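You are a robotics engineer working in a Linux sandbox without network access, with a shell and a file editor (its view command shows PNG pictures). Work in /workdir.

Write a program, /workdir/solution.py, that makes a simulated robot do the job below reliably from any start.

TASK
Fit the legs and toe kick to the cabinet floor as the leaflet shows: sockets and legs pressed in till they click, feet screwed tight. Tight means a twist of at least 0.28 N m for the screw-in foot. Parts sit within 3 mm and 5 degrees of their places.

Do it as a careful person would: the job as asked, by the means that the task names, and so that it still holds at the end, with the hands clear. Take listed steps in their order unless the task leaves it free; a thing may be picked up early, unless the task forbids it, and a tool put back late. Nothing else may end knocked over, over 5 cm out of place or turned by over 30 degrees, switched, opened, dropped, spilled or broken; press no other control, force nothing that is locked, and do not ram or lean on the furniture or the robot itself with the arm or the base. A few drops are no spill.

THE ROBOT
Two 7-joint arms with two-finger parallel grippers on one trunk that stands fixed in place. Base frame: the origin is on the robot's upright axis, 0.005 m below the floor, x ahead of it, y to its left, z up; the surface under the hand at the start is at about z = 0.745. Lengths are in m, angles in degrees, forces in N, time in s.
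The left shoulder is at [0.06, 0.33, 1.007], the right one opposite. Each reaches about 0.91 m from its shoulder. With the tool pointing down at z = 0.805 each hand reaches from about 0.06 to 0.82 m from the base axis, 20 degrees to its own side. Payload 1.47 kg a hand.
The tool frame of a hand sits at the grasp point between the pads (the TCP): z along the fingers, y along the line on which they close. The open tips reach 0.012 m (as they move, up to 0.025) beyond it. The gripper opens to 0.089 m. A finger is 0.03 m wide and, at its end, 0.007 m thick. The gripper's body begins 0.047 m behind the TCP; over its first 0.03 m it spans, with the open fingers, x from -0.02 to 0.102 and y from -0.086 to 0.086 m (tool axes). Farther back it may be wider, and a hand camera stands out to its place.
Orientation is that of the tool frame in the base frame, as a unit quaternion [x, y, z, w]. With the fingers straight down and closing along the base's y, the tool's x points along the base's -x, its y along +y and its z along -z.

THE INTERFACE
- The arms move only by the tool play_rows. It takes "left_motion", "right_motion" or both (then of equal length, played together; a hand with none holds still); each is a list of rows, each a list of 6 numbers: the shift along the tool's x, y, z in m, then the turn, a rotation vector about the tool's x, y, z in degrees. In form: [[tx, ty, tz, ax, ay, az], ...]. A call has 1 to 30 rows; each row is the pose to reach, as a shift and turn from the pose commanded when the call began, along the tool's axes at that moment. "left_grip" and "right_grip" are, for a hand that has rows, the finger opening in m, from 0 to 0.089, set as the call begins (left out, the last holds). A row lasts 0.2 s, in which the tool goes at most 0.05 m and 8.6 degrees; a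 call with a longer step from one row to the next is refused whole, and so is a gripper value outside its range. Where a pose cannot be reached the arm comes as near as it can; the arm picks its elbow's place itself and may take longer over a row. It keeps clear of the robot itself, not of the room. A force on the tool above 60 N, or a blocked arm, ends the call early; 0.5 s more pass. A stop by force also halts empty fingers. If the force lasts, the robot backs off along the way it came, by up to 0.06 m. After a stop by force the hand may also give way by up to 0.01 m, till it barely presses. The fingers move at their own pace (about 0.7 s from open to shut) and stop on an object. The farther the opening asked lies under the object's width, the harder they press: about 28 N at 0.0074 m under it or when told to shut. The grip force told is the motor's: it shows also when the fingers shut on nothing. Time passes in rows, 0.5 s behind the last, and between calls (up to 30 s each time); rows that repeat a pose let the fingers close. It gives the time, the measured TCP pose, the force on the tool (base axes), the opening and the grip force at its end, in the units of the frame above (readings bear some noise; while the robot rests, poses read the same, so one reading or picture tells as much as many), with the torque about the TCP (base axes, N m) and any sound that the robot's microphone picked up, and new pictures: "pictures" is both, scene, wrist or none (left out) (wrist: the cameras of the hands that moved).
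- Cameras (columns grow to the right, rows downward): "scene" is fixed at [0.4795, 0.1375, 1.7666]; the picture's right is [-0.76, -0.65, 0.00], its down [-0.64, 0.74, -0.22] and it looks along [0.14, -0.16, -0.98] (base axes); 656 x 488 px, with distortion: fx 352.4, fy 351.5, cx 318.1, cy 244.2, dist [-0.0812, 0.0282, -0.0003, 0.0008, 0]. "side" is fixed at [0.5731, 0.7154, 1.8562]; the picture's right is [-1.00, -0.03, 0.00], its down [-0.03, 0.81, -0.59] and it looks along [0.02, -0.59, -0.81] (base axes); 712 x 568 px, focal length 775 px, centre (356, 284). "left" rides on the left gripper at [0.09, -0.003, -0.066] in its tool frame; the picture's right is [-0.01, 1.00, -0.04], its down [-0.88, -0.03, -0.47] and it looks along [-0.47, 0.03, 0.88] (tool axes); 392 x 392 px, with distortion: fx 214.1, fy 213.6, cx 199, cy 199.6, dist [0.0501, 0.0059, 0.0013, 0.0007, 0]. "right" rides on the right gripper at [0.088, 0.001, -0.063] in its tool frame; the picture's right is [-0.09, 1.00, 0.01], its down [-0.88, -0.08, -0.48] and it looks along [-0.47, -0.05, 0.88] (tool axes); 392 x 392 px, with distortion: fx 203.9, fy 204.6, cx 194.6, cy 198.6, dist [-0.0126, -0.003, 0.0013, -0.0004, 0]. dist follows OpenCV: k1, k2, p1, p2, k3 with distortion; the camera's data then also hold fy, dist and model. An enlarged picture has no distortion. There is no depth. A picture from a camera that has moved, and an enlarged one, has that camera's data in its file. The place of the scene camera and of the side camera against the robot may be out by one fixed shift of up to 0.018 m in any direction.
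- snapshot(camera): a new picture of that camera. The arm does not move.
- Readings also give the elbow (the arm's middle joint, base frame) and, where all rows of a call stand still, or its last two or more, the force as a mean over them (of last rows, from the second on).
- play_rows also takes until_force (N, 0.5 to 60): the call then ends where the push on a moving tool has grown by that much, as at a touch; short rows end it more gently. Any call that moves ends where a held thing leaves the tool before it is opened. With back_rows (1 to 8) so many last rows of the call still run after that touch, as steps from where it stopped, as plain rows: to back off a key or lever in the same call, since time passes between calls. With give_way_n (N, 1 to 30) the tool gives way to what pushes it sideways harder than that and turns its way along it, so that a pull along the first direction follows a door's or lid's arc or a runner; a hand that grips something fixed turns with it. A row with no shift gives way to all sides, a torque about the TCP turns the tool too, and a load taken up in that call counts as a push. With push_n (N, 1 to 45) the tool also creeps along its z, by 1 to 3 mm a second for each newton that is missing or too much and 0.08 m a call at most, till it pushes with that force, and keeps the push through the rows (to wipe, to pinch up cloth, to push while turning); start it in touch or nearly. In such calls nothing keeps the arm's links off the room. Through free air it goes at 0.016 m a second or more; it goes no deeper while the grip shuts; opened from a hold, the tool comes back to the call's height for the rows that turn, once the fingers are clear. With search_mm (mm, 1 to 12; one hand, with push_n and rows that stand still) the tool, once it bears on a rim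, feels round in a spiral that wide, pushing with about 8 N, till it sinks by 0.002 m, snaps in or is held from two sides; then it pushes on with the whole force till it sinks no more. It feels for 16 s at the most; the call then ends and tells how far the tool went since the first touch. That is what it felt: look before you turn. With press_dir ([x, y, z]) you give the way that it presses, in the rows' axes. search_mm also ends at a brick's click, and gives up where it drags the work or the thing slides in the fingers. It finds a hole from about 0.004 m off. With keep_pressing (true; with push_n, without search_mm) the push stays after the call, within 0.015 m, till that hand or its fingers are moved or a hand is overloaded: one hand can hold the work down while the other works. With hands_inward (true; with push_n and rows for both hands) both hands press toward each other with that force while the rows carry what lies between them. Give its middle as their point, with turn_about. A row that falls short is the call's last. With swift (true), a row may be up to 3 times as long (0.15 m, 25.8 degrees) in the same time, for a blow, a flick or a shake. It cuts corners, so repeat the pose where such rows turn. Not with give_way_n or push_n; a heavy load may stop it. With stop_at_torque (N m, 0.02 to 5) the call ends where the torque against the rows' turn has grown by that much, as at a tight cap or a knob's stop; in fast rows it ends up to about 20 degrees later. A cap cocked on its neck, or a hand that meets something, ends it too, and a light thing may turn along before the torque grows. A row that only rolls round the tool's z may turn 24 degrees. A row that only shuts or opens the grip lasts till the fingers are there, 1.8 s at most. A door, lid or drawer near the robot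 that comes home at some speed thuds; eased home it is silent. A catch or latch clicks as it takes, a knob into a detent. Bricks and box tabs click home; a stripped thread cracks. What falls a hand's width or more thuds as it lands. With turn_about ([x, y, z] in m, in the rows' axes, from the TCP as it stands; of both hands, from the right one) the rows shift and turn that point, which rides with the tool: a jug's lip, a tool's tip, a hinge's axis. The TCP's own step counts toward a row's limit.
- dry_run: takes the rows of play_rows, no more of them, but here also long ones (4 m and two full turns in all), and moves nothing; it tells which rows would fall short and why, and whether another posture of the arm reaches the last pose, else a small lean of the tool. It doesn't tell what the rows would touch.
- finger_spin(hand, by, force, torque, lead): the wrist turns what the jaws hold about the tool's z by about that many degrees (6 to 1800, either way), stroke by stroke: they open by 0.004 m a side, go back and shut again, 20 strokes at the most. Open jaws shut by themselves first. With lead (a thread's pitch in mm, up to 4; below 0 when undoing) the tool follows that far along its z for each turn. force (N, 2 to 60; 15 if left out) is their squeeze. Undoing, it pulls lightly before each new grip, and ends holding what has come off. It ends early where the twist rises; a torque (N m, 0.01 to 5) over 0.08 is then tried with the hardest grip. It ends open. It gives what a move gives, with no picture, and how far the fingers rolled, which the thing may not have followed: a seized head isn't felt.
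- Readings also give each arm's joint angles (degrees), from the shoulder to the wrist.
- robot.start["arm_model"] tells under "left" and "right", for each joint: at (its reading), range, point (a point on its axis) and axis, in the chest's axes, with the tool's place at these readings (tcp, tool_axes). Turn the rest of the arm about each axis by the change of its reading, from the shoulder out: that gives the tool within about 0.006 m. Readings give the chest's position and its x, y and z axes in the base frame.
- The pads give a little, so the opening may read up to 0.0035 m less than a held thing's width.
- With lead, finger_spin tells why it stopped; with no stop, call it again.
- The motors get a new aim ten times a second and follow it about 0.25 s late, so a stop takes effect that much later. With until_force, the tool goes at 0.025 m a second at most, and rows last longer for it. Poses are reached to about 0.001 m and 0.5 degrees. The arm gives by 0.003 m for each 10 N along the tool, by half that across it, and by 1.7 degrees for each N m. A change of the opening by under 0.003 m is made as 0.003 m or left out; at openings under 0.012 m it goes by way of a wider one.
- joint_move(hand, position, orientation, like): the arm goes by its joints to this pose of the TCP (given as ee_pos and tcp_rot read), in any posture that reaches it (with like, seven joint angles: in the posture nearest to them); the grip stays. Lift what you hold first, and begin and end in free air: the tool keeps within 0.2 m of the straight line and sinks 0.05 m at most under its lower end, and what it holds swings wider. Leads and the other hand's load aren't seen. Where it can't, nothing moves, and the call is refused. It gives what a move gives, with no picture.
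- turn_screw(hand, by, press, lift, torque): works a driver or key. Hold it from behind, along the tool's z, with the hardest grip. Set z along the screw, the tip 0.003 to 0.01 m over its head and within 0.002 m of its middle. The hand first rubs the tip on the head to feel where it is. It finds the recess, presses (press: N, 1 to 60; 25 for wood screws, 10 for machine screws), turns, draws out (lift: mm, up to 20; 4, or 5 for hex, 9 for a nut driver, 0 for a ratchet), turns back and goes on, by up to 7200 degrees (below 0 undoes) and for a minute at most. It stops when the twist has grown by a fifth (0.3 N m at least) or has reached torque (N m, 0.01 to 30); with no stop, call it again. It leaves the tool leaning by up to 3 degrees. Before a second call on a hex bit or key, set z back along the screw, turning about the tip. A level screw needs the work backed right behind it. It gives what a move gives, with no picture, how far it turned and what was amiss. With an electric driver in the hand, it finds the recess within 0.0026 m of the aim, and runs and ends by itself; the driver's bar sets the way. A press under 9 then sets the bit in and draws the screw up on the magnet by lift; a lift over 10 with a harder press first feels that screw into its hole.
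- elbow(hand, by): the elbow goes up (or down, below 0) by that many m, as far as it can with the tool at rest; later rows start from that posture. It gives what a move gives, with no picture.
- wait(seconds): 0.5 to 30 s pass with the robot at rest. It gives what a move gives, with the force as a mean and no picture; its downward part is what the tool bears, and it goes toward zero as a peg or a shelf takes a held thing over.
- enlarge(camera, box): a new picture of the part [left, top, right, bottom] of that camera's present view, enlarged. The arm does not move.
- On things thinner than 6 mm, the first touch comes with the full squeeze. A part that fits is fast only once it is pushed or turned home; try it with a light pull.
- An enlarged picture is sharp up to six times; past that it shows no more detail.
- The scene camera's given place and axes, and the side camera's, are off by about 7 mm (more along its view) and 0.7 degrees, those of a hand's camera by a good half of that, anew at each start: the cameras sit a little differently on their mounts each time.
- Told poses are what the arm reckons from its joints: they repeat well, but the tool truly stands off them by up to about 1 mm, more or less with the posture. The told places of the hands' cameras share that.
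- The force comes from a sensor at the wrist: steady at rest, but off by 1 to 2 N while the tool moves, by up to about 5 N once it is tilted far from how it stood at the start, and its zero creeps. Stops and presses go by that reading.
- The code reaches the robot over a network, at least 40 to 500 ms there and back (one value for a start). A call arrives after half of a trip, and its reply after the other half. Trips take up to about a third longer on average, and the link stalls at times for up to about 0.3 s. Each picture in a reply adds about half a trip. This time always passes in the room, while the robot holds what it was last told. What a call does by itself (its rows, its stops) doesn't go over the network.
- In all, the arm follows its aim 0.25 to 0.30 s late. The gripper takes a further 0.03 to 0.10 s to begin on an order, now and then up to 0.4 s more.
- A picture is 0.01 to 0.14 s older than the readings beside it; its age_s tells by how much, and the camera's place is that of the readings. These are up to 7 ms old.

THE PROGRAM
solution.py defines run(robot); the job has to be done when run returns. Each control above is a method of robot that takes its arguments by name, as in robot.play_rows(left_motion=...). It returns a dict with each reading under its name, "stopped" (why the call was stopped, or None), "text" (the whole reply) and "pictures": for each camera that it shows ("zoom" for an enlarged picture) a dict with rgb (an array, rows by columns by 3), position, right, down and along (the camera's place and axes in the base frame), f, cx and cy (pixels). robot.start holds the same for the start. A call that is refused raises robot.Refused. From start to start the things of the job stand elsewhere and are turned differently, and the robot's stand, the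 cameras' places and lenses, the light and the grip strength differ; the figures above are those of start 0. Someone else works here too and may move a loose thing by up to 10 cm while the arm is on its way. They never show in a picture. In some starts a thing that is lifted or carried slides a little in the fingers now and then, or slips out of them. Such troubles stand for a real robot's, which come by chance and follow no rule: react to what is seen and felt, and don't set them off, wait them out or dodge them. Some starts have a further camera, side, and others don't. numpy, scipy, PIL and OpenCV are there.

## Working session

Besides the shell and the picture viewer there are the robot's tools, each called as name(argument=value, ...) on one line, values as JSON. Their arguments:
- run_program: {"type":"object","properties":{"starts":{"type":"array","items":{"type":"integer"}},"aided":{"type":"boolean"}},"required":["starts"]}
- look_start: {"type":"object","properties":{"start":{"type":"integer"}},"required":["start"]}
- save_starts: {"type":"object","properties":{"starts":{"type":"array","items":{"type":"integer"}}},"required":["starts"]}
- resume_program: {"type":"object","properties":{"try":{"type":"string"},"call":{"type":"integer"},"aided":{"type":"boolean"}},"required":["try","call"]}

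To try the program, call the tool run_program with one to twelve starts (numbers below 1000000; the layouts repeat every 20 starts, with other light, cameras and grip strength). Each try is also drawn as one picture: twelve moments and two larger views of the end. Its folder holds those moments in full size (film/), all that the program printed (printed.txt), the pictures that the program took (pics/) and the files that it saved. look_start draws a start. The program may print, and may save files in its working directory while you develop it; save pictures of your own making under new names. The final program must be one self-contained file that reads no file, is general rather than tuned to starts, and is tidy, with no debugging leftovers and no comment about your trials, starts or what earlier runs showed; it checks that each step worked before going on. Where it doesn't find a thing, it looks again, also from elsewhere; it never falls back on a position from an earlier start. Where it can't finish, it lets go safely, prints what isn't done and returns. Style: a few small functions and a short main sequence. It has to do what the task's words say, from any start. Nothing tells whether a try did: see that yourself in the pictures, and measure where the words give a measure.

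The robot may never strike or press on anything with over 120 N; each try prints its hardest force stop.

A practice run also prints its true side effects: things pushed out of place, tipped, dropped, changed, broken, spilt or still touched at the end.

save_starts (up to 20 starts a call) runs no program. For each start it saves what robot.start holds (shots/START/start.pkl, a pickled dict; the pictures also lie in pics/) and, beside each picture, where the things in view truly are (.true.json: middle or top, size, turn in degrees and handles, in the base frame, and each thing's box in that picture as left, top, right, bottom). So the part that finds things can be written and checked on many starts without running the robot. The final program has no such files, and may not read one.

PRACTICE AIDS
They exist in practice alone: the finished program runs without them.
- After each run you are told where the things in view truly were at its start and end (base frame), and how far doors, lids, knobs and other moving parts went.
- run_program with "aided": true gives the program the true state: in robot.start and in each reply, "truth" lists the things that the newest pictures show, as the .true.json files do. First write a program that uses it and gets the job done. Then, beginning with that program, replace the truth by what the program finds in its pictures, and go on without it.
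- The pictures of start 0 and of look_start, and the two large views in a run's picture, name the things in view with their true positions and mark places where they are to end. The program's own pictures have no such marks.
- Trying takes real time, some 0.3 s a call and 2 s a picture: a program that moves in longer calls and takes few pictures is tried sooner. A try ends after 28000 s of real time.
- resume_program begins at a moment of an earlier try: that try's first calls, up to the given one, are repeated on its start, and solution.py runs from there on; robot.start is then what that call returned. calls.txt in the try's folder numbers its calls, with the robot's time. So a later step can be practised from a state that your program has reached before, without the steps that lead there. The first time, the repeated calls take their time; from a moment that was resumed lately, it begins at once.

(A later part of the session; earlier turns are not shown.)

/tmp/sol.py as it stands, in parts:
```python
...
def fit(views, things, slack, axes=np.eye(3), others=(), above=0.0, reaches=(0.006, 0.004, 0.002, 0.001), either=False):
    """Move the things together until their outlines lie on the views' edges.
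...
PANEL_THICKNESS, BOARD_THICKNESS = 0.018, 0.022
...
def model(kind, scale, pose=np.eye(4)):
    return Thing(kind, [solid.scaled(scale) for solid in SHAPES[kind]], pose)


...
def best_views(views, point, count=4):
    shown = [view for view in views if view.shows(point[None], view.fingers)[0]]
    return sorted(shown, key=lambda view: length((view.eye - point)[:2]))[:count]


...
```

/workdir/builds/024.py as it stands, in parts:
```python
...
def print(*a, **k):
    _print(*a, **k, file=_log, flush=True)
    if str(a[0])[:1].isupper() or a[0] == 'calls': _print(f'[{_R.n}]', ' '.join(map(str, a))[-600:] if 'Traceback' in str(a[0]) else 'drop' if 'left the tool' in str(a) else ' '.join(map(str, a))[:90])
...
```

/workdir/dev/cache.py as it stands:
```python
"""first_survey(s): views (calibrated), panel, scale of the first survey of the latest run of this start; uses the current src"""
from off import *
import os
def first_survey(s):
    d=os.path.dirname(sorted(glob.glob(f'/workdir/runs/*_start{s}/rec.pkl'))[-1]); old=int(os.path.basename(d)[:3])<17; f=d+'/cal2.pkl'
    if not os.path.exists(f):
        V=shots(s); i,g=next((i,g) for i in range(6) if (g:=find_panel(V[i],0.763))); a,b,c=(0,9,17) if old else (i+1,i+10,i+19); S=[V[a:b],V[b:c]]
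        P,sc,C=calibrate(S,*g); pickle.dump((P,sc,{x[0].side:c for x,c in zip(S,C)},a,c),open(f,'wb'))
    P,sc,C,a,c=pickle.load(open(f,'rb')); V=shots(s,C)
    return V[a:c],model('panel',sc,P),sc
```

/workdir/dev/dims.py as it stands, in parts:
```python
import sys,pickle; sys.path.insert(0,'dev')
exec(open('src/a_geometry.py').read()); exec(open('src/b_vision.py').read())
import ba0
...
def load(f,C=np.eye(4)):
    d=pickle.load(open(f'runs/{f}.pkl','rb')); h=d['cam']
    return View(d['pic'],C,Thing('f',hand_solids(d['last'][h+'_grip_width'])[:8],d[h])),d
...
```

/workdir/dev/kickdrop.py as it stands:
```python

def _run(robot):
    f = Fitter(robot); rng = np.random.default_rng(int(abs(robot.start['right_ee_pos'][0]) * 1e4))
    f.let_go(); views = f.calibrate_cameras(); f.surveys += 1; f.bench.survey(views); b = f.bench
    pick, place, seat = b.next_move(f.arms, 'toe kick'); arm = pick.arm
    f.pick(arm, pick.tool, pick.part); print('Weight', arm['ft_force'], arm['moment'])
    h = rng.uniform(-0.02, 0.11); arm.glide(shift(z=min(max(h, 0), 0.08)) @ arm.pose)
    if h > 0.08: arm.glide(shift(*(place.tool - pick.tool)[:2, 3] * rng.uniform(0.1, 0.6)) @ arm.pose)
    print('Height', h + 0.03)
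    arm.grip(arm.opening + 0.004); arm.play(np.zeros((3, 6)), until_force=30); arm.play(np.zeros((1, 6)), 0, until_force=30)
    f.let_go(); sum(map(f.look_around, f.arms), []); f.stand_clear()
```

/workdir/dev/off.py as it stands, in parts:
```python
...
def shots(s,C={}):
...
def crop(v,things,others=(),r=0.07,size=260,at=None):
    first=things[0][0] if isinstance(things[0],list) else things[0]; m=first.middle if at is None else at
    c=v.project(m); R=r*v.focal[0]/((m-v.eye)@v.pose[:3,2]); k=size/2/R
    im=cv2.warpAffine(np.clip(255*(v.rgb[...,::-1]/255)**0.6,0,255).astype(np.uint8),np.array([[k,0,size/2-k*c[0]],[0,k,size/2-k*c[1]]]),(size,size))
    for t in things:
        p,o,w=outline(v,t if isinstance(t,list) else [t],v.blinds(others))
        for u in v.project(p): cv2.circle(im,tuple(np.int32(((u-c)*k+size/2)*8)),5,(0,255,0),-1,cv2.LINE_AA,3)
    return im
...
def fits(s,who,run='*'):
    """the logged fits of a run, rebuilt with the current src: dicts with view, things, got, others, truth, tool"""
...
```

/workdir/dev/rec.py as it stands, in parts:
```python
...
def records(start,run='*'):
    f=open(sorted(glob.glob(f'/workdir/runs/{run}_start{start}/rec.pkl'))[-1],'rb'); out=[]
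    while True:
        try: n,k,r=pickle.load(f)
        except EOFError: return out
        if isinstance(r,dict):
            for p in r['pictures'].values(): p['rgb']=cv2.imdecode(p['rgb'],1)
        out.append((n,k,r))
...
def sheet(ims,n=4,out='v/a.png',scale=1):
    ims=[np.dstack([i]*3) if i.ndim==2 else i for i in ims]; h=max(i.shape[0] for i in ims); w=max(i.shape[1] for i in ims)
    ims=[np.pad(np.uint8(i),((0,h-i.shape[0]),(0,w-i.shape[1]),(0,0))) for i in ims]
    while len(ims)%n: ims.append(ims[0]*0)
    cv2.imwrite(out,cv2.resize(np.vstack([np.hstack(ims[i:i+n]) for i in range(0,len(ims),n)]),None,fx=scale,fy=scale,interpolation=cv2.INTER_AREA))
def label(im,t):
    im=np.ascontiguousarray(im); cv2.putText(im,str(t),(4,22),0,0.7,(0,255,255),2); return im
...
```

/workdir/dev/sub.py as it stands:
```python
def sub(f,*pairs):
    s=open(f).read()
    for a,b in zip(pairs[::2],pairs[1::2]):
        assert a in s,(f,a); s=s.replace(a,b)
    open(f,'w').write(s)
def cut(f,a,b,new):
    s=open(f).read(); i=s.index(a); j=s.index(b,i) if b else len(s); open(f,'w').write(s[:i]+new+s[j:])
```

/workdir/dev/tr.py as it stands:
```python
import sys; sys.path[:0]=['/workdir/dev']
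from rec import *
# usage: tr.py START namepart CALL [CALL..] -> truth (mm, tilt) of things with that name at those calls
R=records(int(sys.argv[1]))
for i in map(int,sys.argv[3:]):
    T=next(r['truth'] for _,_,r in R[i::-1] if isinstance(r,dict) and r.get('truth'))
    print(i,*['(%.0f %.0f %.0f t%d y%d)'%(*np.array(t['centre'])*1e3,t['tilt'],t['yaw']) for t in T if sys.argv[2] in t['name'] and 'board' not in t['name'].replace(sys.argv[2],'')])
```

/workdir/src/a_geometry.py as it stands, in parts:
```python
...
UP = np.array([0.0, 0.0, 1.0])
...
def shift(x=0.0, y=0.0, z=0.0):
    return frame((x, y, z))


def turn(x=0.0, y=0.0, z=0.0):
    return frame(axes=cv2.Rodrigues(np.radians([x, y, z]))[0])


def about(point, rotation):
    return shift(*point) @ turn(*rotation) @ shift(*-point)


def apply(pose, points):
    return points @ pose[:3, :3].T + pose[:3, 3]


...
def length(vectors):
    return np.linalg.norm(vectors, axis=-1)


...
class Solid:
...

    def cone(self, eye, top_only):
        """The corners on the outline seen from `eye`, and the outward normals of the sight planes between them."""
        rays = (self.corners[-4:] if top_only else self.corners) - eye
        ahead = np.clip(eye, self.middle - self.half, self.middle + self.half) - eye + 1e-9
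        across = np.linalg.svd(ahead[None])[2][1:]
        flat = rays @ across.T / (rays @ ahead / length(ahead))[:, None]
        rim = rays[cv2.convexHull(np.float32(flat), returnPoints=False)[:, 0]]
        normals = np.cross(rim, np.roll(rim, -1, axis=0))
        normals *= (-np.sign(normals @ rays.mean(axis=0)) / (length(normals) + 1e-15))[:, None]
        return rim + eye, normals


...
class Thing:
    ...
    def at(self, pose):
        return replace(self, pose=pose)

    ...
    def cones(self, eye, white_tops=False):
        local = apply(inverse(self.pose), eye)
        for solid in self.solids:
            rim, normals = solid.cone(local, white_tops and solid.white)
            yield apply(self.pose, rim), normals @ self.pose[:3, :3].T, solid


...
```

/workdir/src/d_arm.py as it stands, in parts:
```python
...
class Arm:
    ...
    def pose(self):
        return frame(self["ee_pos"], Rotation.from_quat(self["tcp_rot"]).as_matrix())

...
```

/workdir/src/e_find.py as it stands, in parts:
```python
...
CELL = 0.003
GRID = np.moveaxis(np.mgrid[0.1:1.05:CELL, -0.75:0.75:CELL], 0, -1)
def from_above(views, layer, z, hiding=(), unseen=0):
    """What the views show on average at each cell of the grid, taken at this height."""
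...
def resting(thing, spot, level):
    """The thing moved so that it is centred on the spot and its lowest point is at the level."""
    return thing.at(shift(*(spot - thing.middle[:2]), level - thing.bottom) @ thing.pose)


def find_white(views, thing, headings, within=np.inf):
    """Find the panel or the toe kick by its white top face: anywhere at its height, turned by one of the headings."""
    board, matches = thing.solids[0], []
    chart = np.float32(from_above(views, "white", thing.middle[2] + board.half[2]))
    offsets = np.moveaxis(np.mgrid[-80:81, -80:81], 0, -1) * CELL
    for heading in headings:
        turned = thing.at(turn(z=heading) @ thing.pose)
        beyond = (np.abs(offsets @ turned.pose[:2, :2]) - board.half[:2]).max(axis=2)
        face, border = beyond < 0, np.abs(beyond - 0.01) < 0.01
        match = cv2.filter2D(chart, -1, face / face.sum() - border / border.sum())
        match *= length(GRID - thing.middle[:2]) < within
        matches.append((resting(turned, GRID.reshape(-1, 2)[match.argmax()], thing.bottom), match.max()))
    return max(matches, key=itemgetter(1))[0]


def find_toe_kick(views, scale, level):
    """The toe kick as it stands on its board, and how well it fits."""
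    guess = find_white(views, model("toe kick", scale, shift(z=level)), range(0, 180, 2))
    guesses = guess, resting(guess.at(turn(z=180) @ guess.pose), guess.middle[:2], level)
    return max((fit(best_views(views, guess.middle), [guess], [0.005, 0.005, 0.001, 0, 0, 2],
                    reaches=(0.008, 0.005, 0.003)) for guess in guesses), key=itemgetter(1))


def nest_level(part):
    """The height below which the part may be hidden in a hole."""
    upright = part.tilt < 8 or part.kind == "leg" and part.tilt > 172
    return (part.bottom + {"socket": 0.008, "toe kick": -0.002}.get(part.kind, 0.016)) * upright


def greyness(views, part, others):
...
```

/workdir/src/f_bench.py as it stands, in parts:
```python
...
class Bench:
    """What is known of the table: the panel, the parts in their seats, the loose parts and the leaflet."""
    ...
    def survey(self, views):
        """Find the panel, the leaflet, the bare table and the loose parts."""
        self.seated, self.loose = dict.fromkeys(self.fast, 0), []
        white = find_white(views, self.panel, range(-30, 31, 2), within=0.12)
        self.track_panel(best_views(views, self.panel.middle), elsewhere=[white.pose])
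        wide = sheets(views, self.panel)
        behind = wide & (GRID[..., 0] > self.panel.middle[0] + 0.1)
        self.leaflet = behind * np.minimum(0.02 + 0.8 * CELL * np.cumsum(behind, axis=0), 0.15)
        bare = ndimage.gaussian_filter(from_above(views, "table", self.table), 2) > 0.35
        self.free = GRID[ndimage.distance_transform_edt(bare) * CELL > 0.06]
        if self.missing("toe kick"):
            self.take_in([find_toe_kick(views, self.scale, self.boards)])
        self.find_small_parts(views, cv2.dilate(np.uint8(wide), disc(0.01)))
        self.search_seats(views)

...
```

run_program(starts=[1,2,3,4,5,6,7,8], aided=true)

```text
start 1: the program ran to its end; ended at 173 s after 98 calls; force stops 0; side effects: none; picture: runs/024_start1/film.png
truly, at the start (base frame, m): cabinet floor panel middle [0.361, 0.011, 0.755], turned -178.0 degrees; toe kick middle [0.563, 0.045, 0.812], turned -82.0 degrees; leg socket middle [0.422, 0.376, 0.777], turned 94.0 degrees; leg socket middle [0.461, 0.224, 0.777], turned -131.0 degrees; leg socket middle [0.33, 0.369, 0.777], turned 94.0 degrees; leg socket middle [0.25, 0.257, 0.764], turned 21.0 degrees; cabinet leg middle [0.46, -0.203, 0.79], turned -62.0 degrees; cabinet leg middle [0.366, -0.419, 0.764], turned 51.0 degrees; cabinet leg middle [0.519, -0.362, 0.764], turned -12.0 degrees; cabinet leg middle [0.583, -0.184, 0.764], turned 76.0 degrees; screw-in foot middle [0.298, -0.205, 0.772], turned -82.0 degrees; screw-in foot middle [0.299, -0.297, 0.772], turned 118.0 degrees; screw-in foot middle [0.388, -0.204, 0.772], turned -45.0 degrees; screw-in foot middle [0.39, -0.296, 0.772], turned 93.0 degrees; leg parts board middle [0.399, -0.25, 0.757], turned -89.0 degrees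; toe kick parts board middle [0.578, 0.047, 0.765], turned -82.0 degrees
truly, at the end (base frame, m): cabinet floor panel middle [0.361, 0.011, 0.755], turned -178.0 degrees; toe kick middle [0.54, 0.037, 0.779], turned -82.0 degrees; leg socket middle [0.422, 0.376, 0.777], turned 94.0 degrees; leg socket middle [0.461, 0.224, 0.777], turned -131.0 degrees; leg socket middle [0.33, 0.369, 0.777], turned 94.0 degrees; leg socket middle [0.25, 0.257, 0.764], turned 21.0 degrees; cabinet leg middle [0.46, -0.203, 0.79], turned -62.0 degrees; cabinet leg middle [0.366, -0.419, 0.764], turned 51.0 degrees; cabinet leg middle [0.519, -0.362, 0.764], turned -12.0 degrees; cabinet leg middle [0.583, -0.184, 0.764], turned 76.0 degrees; screw-in foot middle [0.298, -0.205, 0.772], turned -82.0 degrees; screw-in foot middle [0.299, -0.297, 0.772], turned 118.0 degrees; screw-in foot middle [0.388, -0.204, 0.772], turned -45.0 degrees; screw-in foot middle [0.39, -0.296, 0.772], turned 93.0 degrees; leg socket parts board middle [0.381, 0.319, 0.757], turned -86.0 degrees; yellow cloth middle [0.568, 0.613, 0.769], its own corners [[0.468, 0.554, 0.747], [0.567, 0.588, 0.747], [0.691, 0.699, 0.747], [0.552, 0.552, 0.747]], 25% lying open
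[63] Weight [-0.1 -0.3 -2.3] [ 0.04 -0.01  0.  ]
[64] Height 0.04602210411011423
[98] calls 98 sim 173.0 real 212 cpu 34

start 2: the program ran to its end; ended at 169 s after 100 calls; force stops 0; side effects: none; picture: runs/024_start2/film.png
truly, at the start (base frame, m): cabinet floor panel middle [0.389, -0.017, 0.758], turned -103.0 degrees; toe kick middle [0.584, -0.042, 0.809], turned -92.0 degrees; leg socket middle [0.426, 0.318, 0.777], turned 94.0 degrees; leg socket middle [0.433, 0.22, 0.777], turned 94.0 degrees; leg socket middle [0.342, 0.312, 0.777], turned 94.0 degrees; leg socket middle [0.349, 0.214, 0.777], turned 94.0 degrees; cabinet leg middle [0.478, -0.486, 0.765], turned 153.0 degrees; cabinet leg middle [0.384, -0.477, 0.765], turned 104.0 degrees; cabinet leg middle [0.631, -0.304, 0.765], turned -36.0 degrees; cabinet leg middle [0.589, -0.408, 0.765], turned 87.0 degrees; screw-in foot middle [0.324, -0.279, 0.773], turned 126.0 degrees; screw-in foot middle [0.325, -0.364, 0.773], turned 139.0 degrees; screw-in foot middle [0.404, -0.216, 0.767], turned -118.0 degrees; screw-in foot middle [0.407, -0.363, 0.773], turned 2.0 degrees; toe kick parts board middle [0.599, -0.042, 0.766], turned -92.0 degrees; leg parts board middle [0.416, -0.321, 0.76], turned -90.0 degrees
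truly, at the end (base frame, m): cabinet floor panel middle [0.388, -0.017, 0.758], turned -103.0 degrees; toe kick middle [0.558, -0.059, 0.78], turned -94.0 degrees; leg socket middle [0.426, 0.318, 0.777], turned 94.0 degrees; leg socket middle [0.433, 0.22, 0.777], turned 94.0 degrees; leg socket middle [0.342, 0.312, 0.777], turned 94.0 degrees; leg socket middle [0.349, 0.214, 0.777], turned 94.0 degrees; cabinet leg middle [0.478, -0.486, 0.765], turned 153.0 degrees; cabinet leg middle [0.384, -0.477, 0.765], turned 104.0 degrees; cabinet leg middle [0.631, -0.304, 0.765], turned -36.0 degrees; cabinet leg middle [0.589, -0.408, 0.765], turned 87.0 degrees; screw-in foot middle [0.324, -0.279, 0.773], turned 126.0 degrees; screw-in foot middle [0.325, -0.364, 0.773], turned 139.0 degrees; screw-in foot middle [0.404, -0.216, 0.767], turned -118.0 degrees; screw-in foot middle [0.407, -0.363, 0.773], turned 2.0 degrees; leg parts board middle [0.416, -0.321, 0.76], turned -90.0 degrees; yellow cloth middle [0.591, 0.54, 0.772], its own corners [[0.491, 0.482, 0.75], [0.59, 0.515, 0.75], [0.715, 0.626, 0.75], [0.574, 0.479, 0.75]], 25% lying open
[65] Weight [ 0.3  0.  -2.2] [0.01 0.06 0.01]
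[66] Height 0.05869205024566172
[100] calls 100 sim 168.9 real 193 cpu 28

start 3: the program ran to its end; ended at 174 s after 99 calls; force stops 0; side effects: none; picture: runs/024_start3/film.png
truly, at the start (base frame, m): cabinet floor panel middle [0.441, 0.01, 0.739], turned -92.0 degrees; toe kick middle [0.653, -0.017, 0.795], turned 81.0 degrees; leg socket middle [0.508, 0.345, 0.76], turned 104.0 degrees; leg socket middle [0.534, 0.244, 0.76], turned 104.0 degrees; leg socket middle [0.421, 0.323, 0.76], turned 104.0 degrees; leg socket middle [0.371, 0.212, 0.748], turned 90.0 degrees; cabinet leg middle [0.535, -0.252, 0.773], turned 130.0 degrees; cabinet leg middle [0.46, -0.445, 0.747], turned 168.0 degrees; cabinet leg middle [0.691, -0.394, 0.747], turned 84.0 degrees; cabinet leg middle [0.599, -0.34, 0.773], turned 164.0 degrees; screw-in foot middle [0.376, -0.258, 0.755], turned -47.0 degrees; screw-in foot middle [0.38, -0.349, 0.755], turned -61.0 degrees; screw-in foot middle [0.464, -0.255, 0.755], turned -61.0 degrees; screw-in foot middle [0.532, -0.413, 0.749], turned -11.0 degrees; leg parts board middle [0.476, -0.299, 0.741], turned -88.0 degrees; leg socket parts board middle [0.477, 0.284, 0.741], turned -76.0 degrees
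truly, at the end (base frame, m): cabinet floor panel middle [0.441, 0.01, 0.739], turned -92.0 degrees; toe kick middle [0.653, -0.018, 0.795], turned 81.0 degrees; leg socket middle [0.508, 0.345, 0.76], turned 104.0 degrees; leg socket middle [0.534, 0.244, 0.76], turned 104.0 degrees; leg socket middle [0.421, 0.323, 0.76], turned 104.0 degrees; leg socket middle [0.371, 0.212, 0.748], turned 90.0 degrees; cabinet leg middle [0.535, -0.252, 0.773], turned 130.0 degrees; cabinet leg middle [0.46, -0.445, 0.747], turned 168.0 degrees; cabinet leg middle [0.691, -0.394, 0.747], turned 84.0 degrees; cabinet leg middle [0.599, -0.34, 0.773], turned 164.0 degrees; screw-in foot middle [0.376, -0.258, 0.755], turned -47.0 degrees; screw-in foot middle [0.38, -0.349, 0.755], turned -61.0 degrees; screw-in foot middle [0.464, -0.255, 0.755], turned -61.0 degrees; screw-in foot middle [0.532, -0.413, 0.749], turned -11.0 degrees; leg parts board middle [0.476, -0.299, 0.741], turned -88.0 degrees
[64] Weight [ 0.2  0.  -4. ] [0.   0.03 0.  ]
[65] Height 0.03183897798471963
[99] calls 99 sim 173.7 real 194 cpu 27

start 4: the program ran to its end; ended at 177 s after 98 calls; force stops 0; side effects: none; picture: runs/024_start4/film.png
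truly, at the start (base frame, m): cabinet floor panel middle [0.414, -0.026, 0.74], turned -89.0 degrees; toe kick middle [0.634, 0.011, 0.794], turned 87.0 degrees; leg socket middle [0.446, 0.328, 0.761], turned 94.0 degrees; leg socket middle [0.453, 0.228, 0.761], turned 94.0 degrees; leg socket middle [0.359, 0.322, 0.761], turned 94.0 degrees; leg socket middle [0.366, 0.222, 0.761], turned 94.0 degrees; cabinet leg middle [0.486, -0.196, 0.748], turned 15.0 degrees; cabinet leg middle [0.511, -0.352, 0.773], turned 0.0 degrees; cabinet leg middle [0.622, -0.43, 0.748], turned -28.0 degrees; cabinet leg middle [0.667, -0.306, 0.748], turned -158.0 degrees; screw-in foot middle [0.357, -0.266, 0.756], turned -13.0 degrees; screw-in foot middle [0.358, -0.353, 0.756], turned -156.0 degrees; screw-in foot middle [0.442, -0.265, 0.756], turned -73.0 degrees; screw-in foot middle [0.487, -0.465, 0.75], turned -165.0 degrees; leg socket parts board middle [0.406, 0.275, 0.742], turned -86.0 degrees; leg parts board middle [0.452, -0.309, 0.742], turned -89.0 degrees
truly, at the end (base frame, m): cabinet floor panel middle [0.414, -0.026, 0.74], turned -89.0 degrees; toe kick middle [0.564, 0.014, 0.777], turned 87.0 degrees; leg socket middle [0.446, 0.328, 0.761], turned 94.0 degrees; leg socket middle [0.453, 0.228, 0.761], turned 94.0 degrees; leg socket middle [0.359, 0.322, 0.761], turned 94.0 degrees; leg socket middle [0.366, 0.222, 0.761], turned 94.0 degrees; cabinet leg middle [0.486, -0.196, 0.748], turned 15.0 degrees; cabinet leg middle [0.511, -0.352, 0.773], turned 0.0 degrees; cabinet leg middle [0.622, -0.43, 0.748], turned -28.0 degrees; cabinet leg middle [0.667, -0.306, 0.748], turned -158.0 degrees; screw-in foot middle [0.357, -0.266, 0.756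], turned -13.0 degrees; screw-in foot middle [0.358, -0.353, 0.756], turned -156.0 degrees; screw-in foot middle [0.442, -0.265, 0.756], turned -73.0 degrees; screw-in foot middle [0.487, -0.465, 0.75], turned -165.0 degrees; leg parts board middle [0.452, -0.309, 0.742], turned -89.0 degrees; leg socket parts board middle [0.406, 0.275, 0.742], turned -86.0 degrees
[63] Weight [ 0.  -0.4 -2.9] [0.08 0.02 0.01]
[64] Height 0.06400602610876334
[98] calls 98 sim 177.2 real 202 cpu 30

start 5: the program ran to its end; ended at 159 s after 98 calls; force stops 0; side effects: none; picture: runs/024_start5/film.png
truly, at the start (base frame, m): cabinet floor panel middle [0.49, -0.028, 0.74], turned -86.0 degrees; toe kick middle [0.715, -0.002, 0.796], turned -94.0 degrees; leg socket middle [0.568, 0.336, 0.762], turned 97.0 degrees; leg socket middle [0.581, 0.23, 0.762], turned 97.0 degrees; leg socket middle [0.476, 0.325, 0.762], turned 97.0 degrees; leg socket middle [0.489, 0.219, 0.762], turned 97.0 degrees; cabinet leg middle [0.56, -0.464, 0.748], turned 50.0 degrees; cabinet leg middle [0.64, -0.338, 0.775], turned 153.0 degrees; cabinet leg middle [0.802, -0.247, 0.748], turned -72.0 degrees; cabinet leg middle [0.662, -0.415, 0.771], turned 24.0 degrees; screw-in foot middle [0.474, -0.253, 0.756], turned 77.0 degrees; screw-in foot middle [0.478, -0.345, 0.756], turned 44.0 degrees; screw-in foot middle [0.565, -0.249, 0.756], turned -74.0 degrees; screw-in foot middle [0.569, -0.341, 0.756], turned 105.0 degrees; leg socket parts board middle [0.528, 0.277, 0.742], turned -83.0 degrees; leg parts board middle [0.577, -0.294, 0.742], turned -87.0 degrees
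truly, at the end (base frame, m): cabinet floor panel middle [0.489, -0.028, 0.74], turned -86.0 degrees; toe kick middle [0.655, 0.029, 0.76], turned -85.0 degrees; leg socket middle [0.568, 0.336, 0.762], turned 97.0 degrees; leg socket middle [0.581, 0.23, 0.762], turned 97.0 degrees; leg socket middle [0.476, 0.325, 0.762], turned 97.0 degrees; leg socket middle [0.489, 0.219, 0.762], turned 97.0 degrees; cabinet leg middle [0.56, -0.464, 0.748], turned 50.0 degrees; cabinet leg middle [0.64, -0.338, 0.775], turned 153.0 degrees; cabinet leg middle [0.802, -0.247, 0.748], turned -72.0 degrees; cabinet leg middle [0.662, -0.415, 0.771], turned 24.0 degrees; screw-in foot middle [0.474, -0.253, 0.756], turned 77.0 degrees; screw-in foot middle [0.478, -0.345, 0.756], turned 44.0 degrees; screw-in foot middle [0.565, -0.249, 0.756], turned -74.0 degrees; screw-in foot middle [0.569, -0.341, 0.756], turned 105.0 degrees
[64] Weight [ 0.4  0.1 -2.6] [-0.04  0.07  0.02]
[65] Height 0.06679861269588923
[98] calls 98 sim 159.3 real 183 cpu 28

start 6: the program ran to its end; ended at 167 s after 96 calls; force stops 0; side effects: none; picture: runs/024_start6/film.png
truly, at the start (base frame, m): cabinet floor panel middle [0.475, -0.044, 0.757], turned -83.0 degrees; toe kick middle [0.663, 0.0, 0.815], turned -84.0 degrees; leg socket middle [0.501, 0.366, 0.779], turned 96.0 degrees; leg socket middle [0.512, 0.257, 0.779], turned 96.0 degrees; leg socket middle [0.406, 0.357, 0.779], turned 96.0 degrees; leg socket middle [0.417, 0.247, 0.779], turned 96.0 degrees; cabinet leg middle [0.516, -0.436, 0.765], turned -166.0 degrees; cabinet leg middle [0.615, -0.425, 0.765], turned 83.0 degrees; cabinet leg middle [0.802, -0.233, 0.765], turned 82.0 degrees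; cabinet leg middle [0.794, -0.34, 0.765], turned -113.0 degrees; screw-in foot middle [0.427, -0.255, 0.773], turned 115.0 degrees; screw-in foot middle [0.435, -0.35, 0.773], turned 88.0 degrees; screw-in foot middle [0.519, -0.248, 0.773], turned 133.0 degrees; screw-in foot middle [0.527, -0.342, 0.773], turned 131.0 degrees; toe kick parts board middle [0.679, 0.002, 0.766], turned -84.0 degrees; leg parts board middle [0.534, -0.294, 0.759], turned -85.0 degrees
truly, at the end (base frame, m): cabinet floor panel middle [0.475, -0.044, 0.757], turned -83.0 degrees; toe kick middle [0.639, -0.003, 0.781], turned -85.0 degrees; leg socket middle [0.501, 0.366, 0.779], turned 96.0 degrees; leg socket middle [0.512, 0.257, 0.779], turned 96.0 degrees; leg socket middle [0.406, 0.357, 0.779], turned 96.0 degrees; leg socket middle [0.417, 0.247, 0.779], turned 96.0 degrees; cabinet leg middle [0.516, -0.436, 0.765], turned -166.0 degrees; cabinet leg middle [0.615, -0.425, 0.765], turned 83.0 degrees; cabinet leg middle [0.802, -0.233, 0.765], turned 82.0 degrees; cabinet leg middle [0.794, -0.34, 0.765], turned -113.0 degrees; screw-in foot middle [0.427, -0.255, 0.773], turned 115.0 degrees; screw-in foot middle [0.435, -0.35, 0.773], turned 88.0 degrees; screw-in foot middle [0.519, -0.248, 0.773], turned 133.0 degrees; screw-in foot middle [0.527, -0.342, 0.773], turned 131.0 degrees; leg socket parts board middle [0.459, 0.307, 0.759], turned -84.0 degrees; yellow cloth middle [0.643, 0.578, 0.77], its own corners [[0.547, 0.512, 0.748], [0.643, 0.553, 0.748], [0.759, 0.673, 0.748], [0.63, 0.516, 0.748]], 25% lying open
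[61] Weight [ 0.2  0.  -3.8] [0.01 0.03 0.  ]
[62] Height 0.036399075739426245
[96] calls 96 sim 166.8 real 189 cpu 29

start 7: the program ran to its end; ended at 165 s after 98 calls; force stops 0; side effects: legs kick was dropped, not set down; picture: runs/024_start7/film.png
truly, at the start (base frame, m): cabinet floor panel middle [0.473, 0.076, 0.751], turned 11.0 degrees; toe kick middle [0.701, 0.105, 0.809], turned -77.0 degrees; leg socket middle [0.518, 0.43, 0.773], turned 93.0 degrees; leg socket middle [0.523, 0.32, 0.773], turned 93.0 degrees; leg socket middle [0.423, 0.425, 0.773], turned 93.0 degrees; leg socket middle [0.428, 0.316, 0.773], turned 93.0 degrees; cabinet leg middle [0.594, -0.147, 0.787], turned -173.0 degrees; cabinet leg middle [0.602, -0.241, 0.787], turned 162.0 degrees; cabinet leg middle [0.767, -0.165, 0.76], turned 70.0 degrees; cabinet leg middle [0.665, -0.235, 0.787], turned 110.0 degrees; screw-in foot middle [0.428, -0.162, 0.768], turned -18.0 degrees; screw-in foot middle [0.437, -0.256, 0.768], turned -26.0 degrees; screw-in foot middle [0.52, -0.153, 0.768], turned -130.0 degrees; screw-in foot middle [0.584, -0.334, 0.762], turned 174.0 degrees; leg parts board middle [0.535, -0.199, 0.753], turned -85.0 degrees; leg socket parts board middle [0.473, 0.373, 0.753], turned -87.0 degrees
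truly, at the end (base frame, m): cabinet floor panel middle [0.472, 0.076, 0.751], turned 11.0 degrees; toe kick middle [0.65, 0.096, 0.772], turned -79.0 degrees; leg socket middle [0.518, 0.43, 0.773], turned 93.0 degrees; leg socket middle [0.523, 0.32, 0.773], turned 93.0 degrees; leg socket middle [0.423, 0.425, 0.773], turned 93.0 degrees; leg socket middle [0.428, 0.316, 0.773], turned 93.0 degrees; cabinet leg middle [0.594, -0.147, 0.787], turned -173.0 degrees; cabinet leg middle [0.602, -0.241, 0.787], turned 162.0 degrees; cabinet leg middle [0.767, -0.165, 0.76], turned 70.0 degrees; cabinet leg middle [0.665, -0.235, 0.787], turned 110.0 degrees; screw-in foot middle [0.428, -0.162, 0.768], turned -18.0 degrees; screw-in foot middle [0.437, -0.256, 0.768], turned -26.0 degrees; screw-in foot middle [0.52, -0.153, 0.768], turned -130.0 degrees; screw-in foot middle [0.584, -0.334, 0.762], turned 174.0 degrees; leg socket parts board middle [0.473, 0.373, 0.753], turned -87.0 degrees
[63] Weight [ 0.   0.2 -3.4] [-0.03  0.   -0.01]
[64] Height 0.09982983556899584
[98] calls 98 sim 165.2 real 201 cpu 30

start 8: the program ran to its end; ended at 189 s after 100 calls; force stops 0; side effects: none; picture: runs/024_start8/film.png
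truly, at the start (base frame, m): cabinet floor panel middle [0.436, 0.032, 0.754], turned -97.0 degrees; toe kick middle [0.634, 0.004, 0.811], turned -93.0 degrees; leg socket middle [0.564, 0.34, 0.776], turned 66.0 degrees; leg socket middle [0.52, 0.241, 0.776], turned 66.0 degrees; leg socket middle [0.478, 0.378, 0.776], turned 66.0 degrees; leg socket middle [0.434, 0.279, 0.776], turned 66.0 degrees; cabinet leg middle [0.523, -0.236, 0.789], turned 24.0 degrees; cabinet leg middle [0.509, -0.329, 0.789], turned -6.0 degrees; cabinet leg middle [0.687, -0.29, 0.762], turned -172.0 degrees; cabinet leg middle [0.668, -0.41, 0.762], turned 6.0 degrees; screw-in foot middle [0.36, -0.211, 0.771], turned -49.0 degrees; screw-in foot middle [0.346, -0.304, 0.771], turned -34.0 degrees; screw-in foot middle [0.451, -0.225, 0.771], turned 81.0 degrees; screw-in foot middle [0.506, -0.425, 0.764], turned 157.0 degrees; leg parts board middle [0.454, -0.273, 0.756], turned -99.0 degrees; leg socket parts board middle [0.499, 0.31, 0.756], turned -114.0 degrees
truly, at the end (base frame, m): cabinet floor panel middle [0.436, 0.032, 0.754], turned -97.0 degrees; toe kick middle [0.538, 0.01, 0.795], turned -96.0 degrees; leg socket middle [0.564, 0.34, 0.776], turned 66.0 degrees; leg socket middle [0.52, 0.241, 0.776], turned 66.0 degrees; leg socket middle [0.478, 0.378, 0.776], turned 66.0 degrees; leg socket middle [0.434, 0.279, 0.776], turned 66.0 degrees; cabinet leg middle [0.523, -0.236, 0.789], turned 24.0 degrees; cabinet leg middle [0.509, -0.329, 0.789], turned -6.0 degrees; cabinet leg middle [0.687, -0.29, 0.762], turned -172.0 degrees; cabinet leg middle [0.668, -0.41, 0.762], turned 6.0 degrees; screw-in foot middle [0.36, -0.211, 0.771], turned -49.0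 degrees; screw-in foot middle [0.346, -0.304, 0.771], turned -34.0 degrees; screw-in foot middle [0.451, -0.225, 0.771], turned 81.0 degrees; screw-in foot middle [0.506, -0.425, 0.764], turned 157.0 degrees; leg socket parts board middle [0.499, 0.31, 0.756], turned -114.0 degrees; leg parts board middle [0.454, -0.273, 0.756], turned -99.0 degrees
[64] Weight [ 0.1  0.1 -2.9] [-0.03  0.   -0.01]
[65] Height 0.09964775322971126
[70] OUT OF REACH 70
[100] calls 100 sim 188.4 real 205 cpu 29
```

```bash
cd /workdir; for s in 1 2 3 4 5 6 7 8; do python3 dev/tr.py $s toe 93; done; rm -f v/a.png; cat > dev/k1.py <<'E'
from cache import *
def after(s):
    V,p,sc=first_survey(s); d=os.path.dirname(sorted(glob.glob(f'/workdir/runs/*_start{s}/rec.pkl'))[-1]); P,sc,C,a,c=pickle.load(open(d+'/cal2.pkl','rb'))
    T=next(t for _,_,r in records(s)[::-1] if isinstance(r,dict) for t in r.get('truth') or [] if t['name']=='toe kick')
    return shots(s,C)[-10:],p,sc,T
if __name__=='__main__':
    ims=[]
    for s in 1,2,4,5,6,7,8:
        V,p,sc,T=after(s); c=np.array(T['centre'])
        ims+=[label(crop(v,[p],r=0.2,size=330,at=c),s) for v in best_views(V,c,2)]
    sheet(ims,4)
E
PYTHONPATH=dev python3 dev/k1.py 2>&1 | tail -5
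```

```text
93 (540 37 779 t68 y-82)
93 (558 -59 780 t70 y-94)
93 (653 -18 795 t0 y81)
93 (564 14 777 t76 y87)
93 (655 29 760 t57 y-85)
93 (639 -3 781 t68 y-85)
93 (650 96 772 t57 y-79)
93 (538 10 795 t156 y-96)
  File "/workdir/dev/off.py", line 2, in <module>
    from rec import *
  File "/workdir/dev/rec.py", line 1, in <module>
    import pickle,glob,sys,time,cv2,numpy as np
ModuleNotFoundError: No module named 'cv2'
```

View /workdir/v/a.png

```text
The path /workdir/v/a.png does not exist. Please provide a valid path.
```

```bash
cd /workdir; python3 dev/k1.py 2>&1 | tail -5
```

```text
(no output)
```

View /workdir/v/a.png

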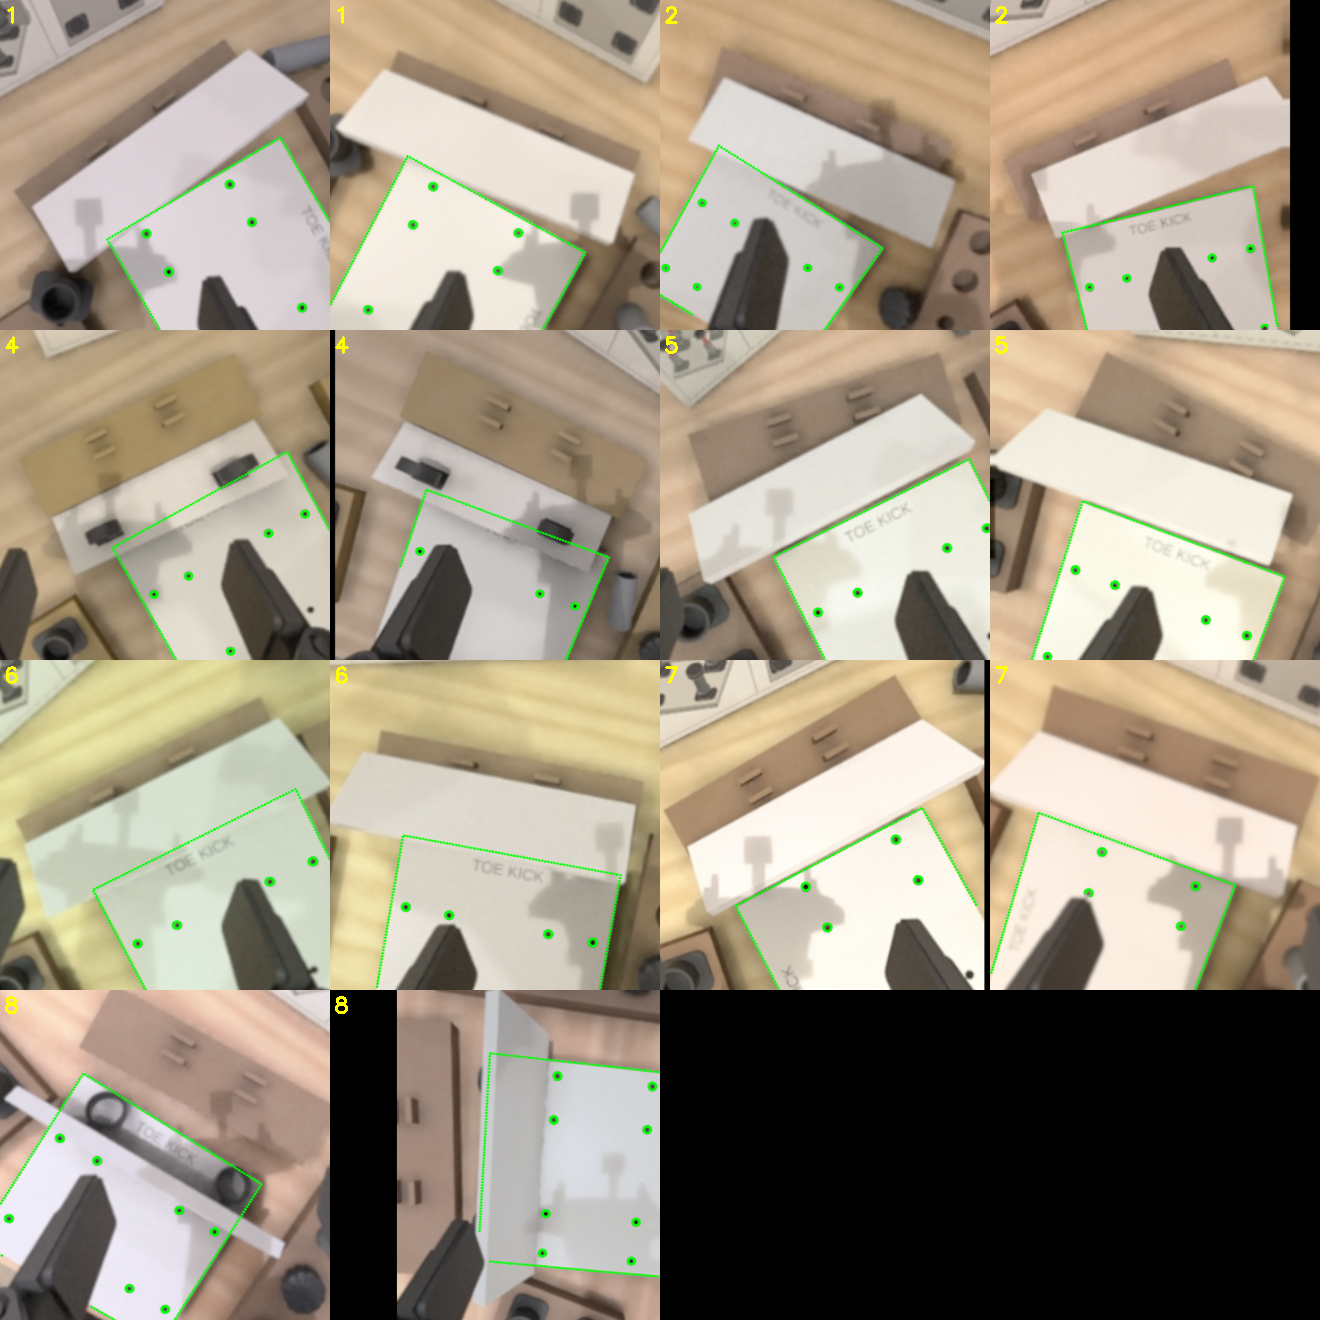

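```bash
cd /workdir; python3 - <<'E'
import sys; sys.path[:0]=['dev']
from sub import *
sub('src/a_geometry.py','''    def cone(self, eye, top_only):
        """The corners on the outline seen from `eye`, and the outward normals of the sight planes between them."""
        rays = (self.corners[-4:] if top_only else self.corners) - eye
''','''    def face(self, direction):
        """The corners of the face that looks most nearly in that direction."""
        axis = np.abs(direction).argmax()
        return self.corners[(self.corners - self.middle)[:, axis] * direction[axis] > 0]

    def cone(self, eye, corners):
        """The corners on the outline seen from `eye`, and the outward normals of the sight planes between them."""
        rays = corners - eye
''','solid.cone(local, white_tops and solid.white)','solid.cone(local, solid.face(self.pose[2, :3]) if white_tops and solid.white else solid.corners)')
cut('src/e_find.py','def find_white','def nest_level','''def find_white(views, thing, headings, within=np.inf):
    """Find the panel or the toe kick by its white upper face: at its height, turned by one of the headings."""
    corners, matches = apply(thing.pose, thing.solids[0].face(thing.pose[2, :3])), []
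    middle, sides = corners.mean(axis=0), np.c_[thing.pose[:3, 0], np.cross(UP, thing.pose[:3, 0])]
    chart = np.float32(from_above(views, "white", middle[2]))
    offsets = np.moveaxis(np.mgrid[-80:81, -80:81], 0, -1) * CELL
    for heading in headings:
        beyond = (np.abs(offsets @ turn(z=heading)[:2, :3] @ sides) - np.ptp(corners @ sides, axis=0) / 2).max(axis=2)
        face, border = beyond < 0, np.abs(beyond - 0.01) < 0.01
        match = cv2.filter2D(chart, -1, face / face.sum() - border / border.sum()) * (length(GRID - middle[:2]) < within)
        move = shift(*GRID.reshape(-1, 2)[match.argmax()]) @ turn(z=heading) @ shift(*-middle[:2])
        matches.append((thing.at(move @ thing.pose), match.max()))
    return max(matches, key=itemgetter(1))[0]


def find_toe_kick(views, scale, table, others):
    """The toe kick, upright on its board or toppled onto its rings, and how well it fits."""
    matches = []
    for tilt, level, loose in (0, table + BOARD_THICKNESS * scale, 0), (60, table, 1):
        guess = find_white(views, resting(model("toe kick", scale, turn(x=tilt)), 0, level), range(0, 180, 2))
        for heading in 0, 180:
            turned = guess.at(about(guess.middle, heading * UP) @ guess.pose)
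            matches.append(fit(best_views(views, guess.middle), [turned], [0.005, 0.005, 0.001, 5 * loose, 2 * loose, 2],
                               turned.pose[:3, :3], others, reaches=(0.015, 0.01) * loose + (0.008, 0.005, 0.003)))
    print("   kick", [(round(part.tilt), round(share, 2)) for part, share in matches])
    return max(matches, key=itemgetter(1))


''')
sub('src/f_bench.py','find_toe_kick(views, self.scale, self.boards)','find_toe_kick(views, self.scale, self.table, self.fitted)')
E
cat > dev/k2.py <<'E'
from k1 import *
ims=[]
for s in map(int,sys.argv[1:]):
    V,p,sc,T=after(s); c=np.array(T['centre']); B=Bench(p.pose,sc)
    k,x=find_toe_kick(V,sc,B.table,[]); print(s,round(x,2),round(k.tilt),T['tilt'],(apply(k.pose,np.array([0,0.0132,0.042])*sc)-c)*1e3)
    ims+=[label(crop(v,[k],r=0.2,size=300,at=c),s) for v in best_views(V,c,2)]
sheet(ims,4)
E
rm -f v/a.png; python3 dev/k2.py 1 2 3 4 5 6 7 8 2>&1 | tail -20
```

```text
   kick [(0, np.float64(0.21)), (0, np.float64(0.15)), (61, np.float64(0.31)), (69, np.float64(0.47))]
1 0.47 69 68 [-0.1887 -0.9145 -0.7872]
   kick [(0, np.float64(0.18)), (0, np.float64(0.14)), (75, np.float64(0.25)), (70, np.float64(0.43))]
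2 0.43 70 70 [-0.1764  0.4013 -1.8229]
   kick [(0, np.float64(0.75)), (0, np.float64(0.41)), (66, np.float64(0.29)), (55, np.float64(0.06))]
3 0.75 0 0 [ 0.4442 -0.1538 -0.3375]
   kick [(0, np.float64(0.09)), (0, np.float64(0.1)), (63, np.float64(0.07)), (55, np.float64(0.12))]
4 0.12 55 76 [ 307.6403 -162.7099  -15.4389]
   kick [(0, np.float64(0.09)), (0, np.float64(0.14)), (64, np.float64(0.28)), (61, np.float64(0.41))]
5 0.41 61 57 [-2.4236 -0.5226  0.8829]
   kick [(0, np.float64(0.08)), (0, np.float64(0.1)), (66, np.float64(0.2)), (69, np.float64(0.42))]
6 0.42 69 68 [ 0.026   1.0936 -1.182 ]
   kick [(0, np.float64(0.17)), (0, np.float64(0.09)), (62, np.float64(0.22)), (61, np.float64(0.35))]
7 0.35 61 57 [-1.2979 -0.7884 -1.5356]
   kick [(0, np.float64(0.09)), (0, np.float64(0.07)), (59, np.float64(0.04)), (67, np.float64(0.11))]
8 0.11 67 156 [364.2429 -58.4752 -17.3565]
```

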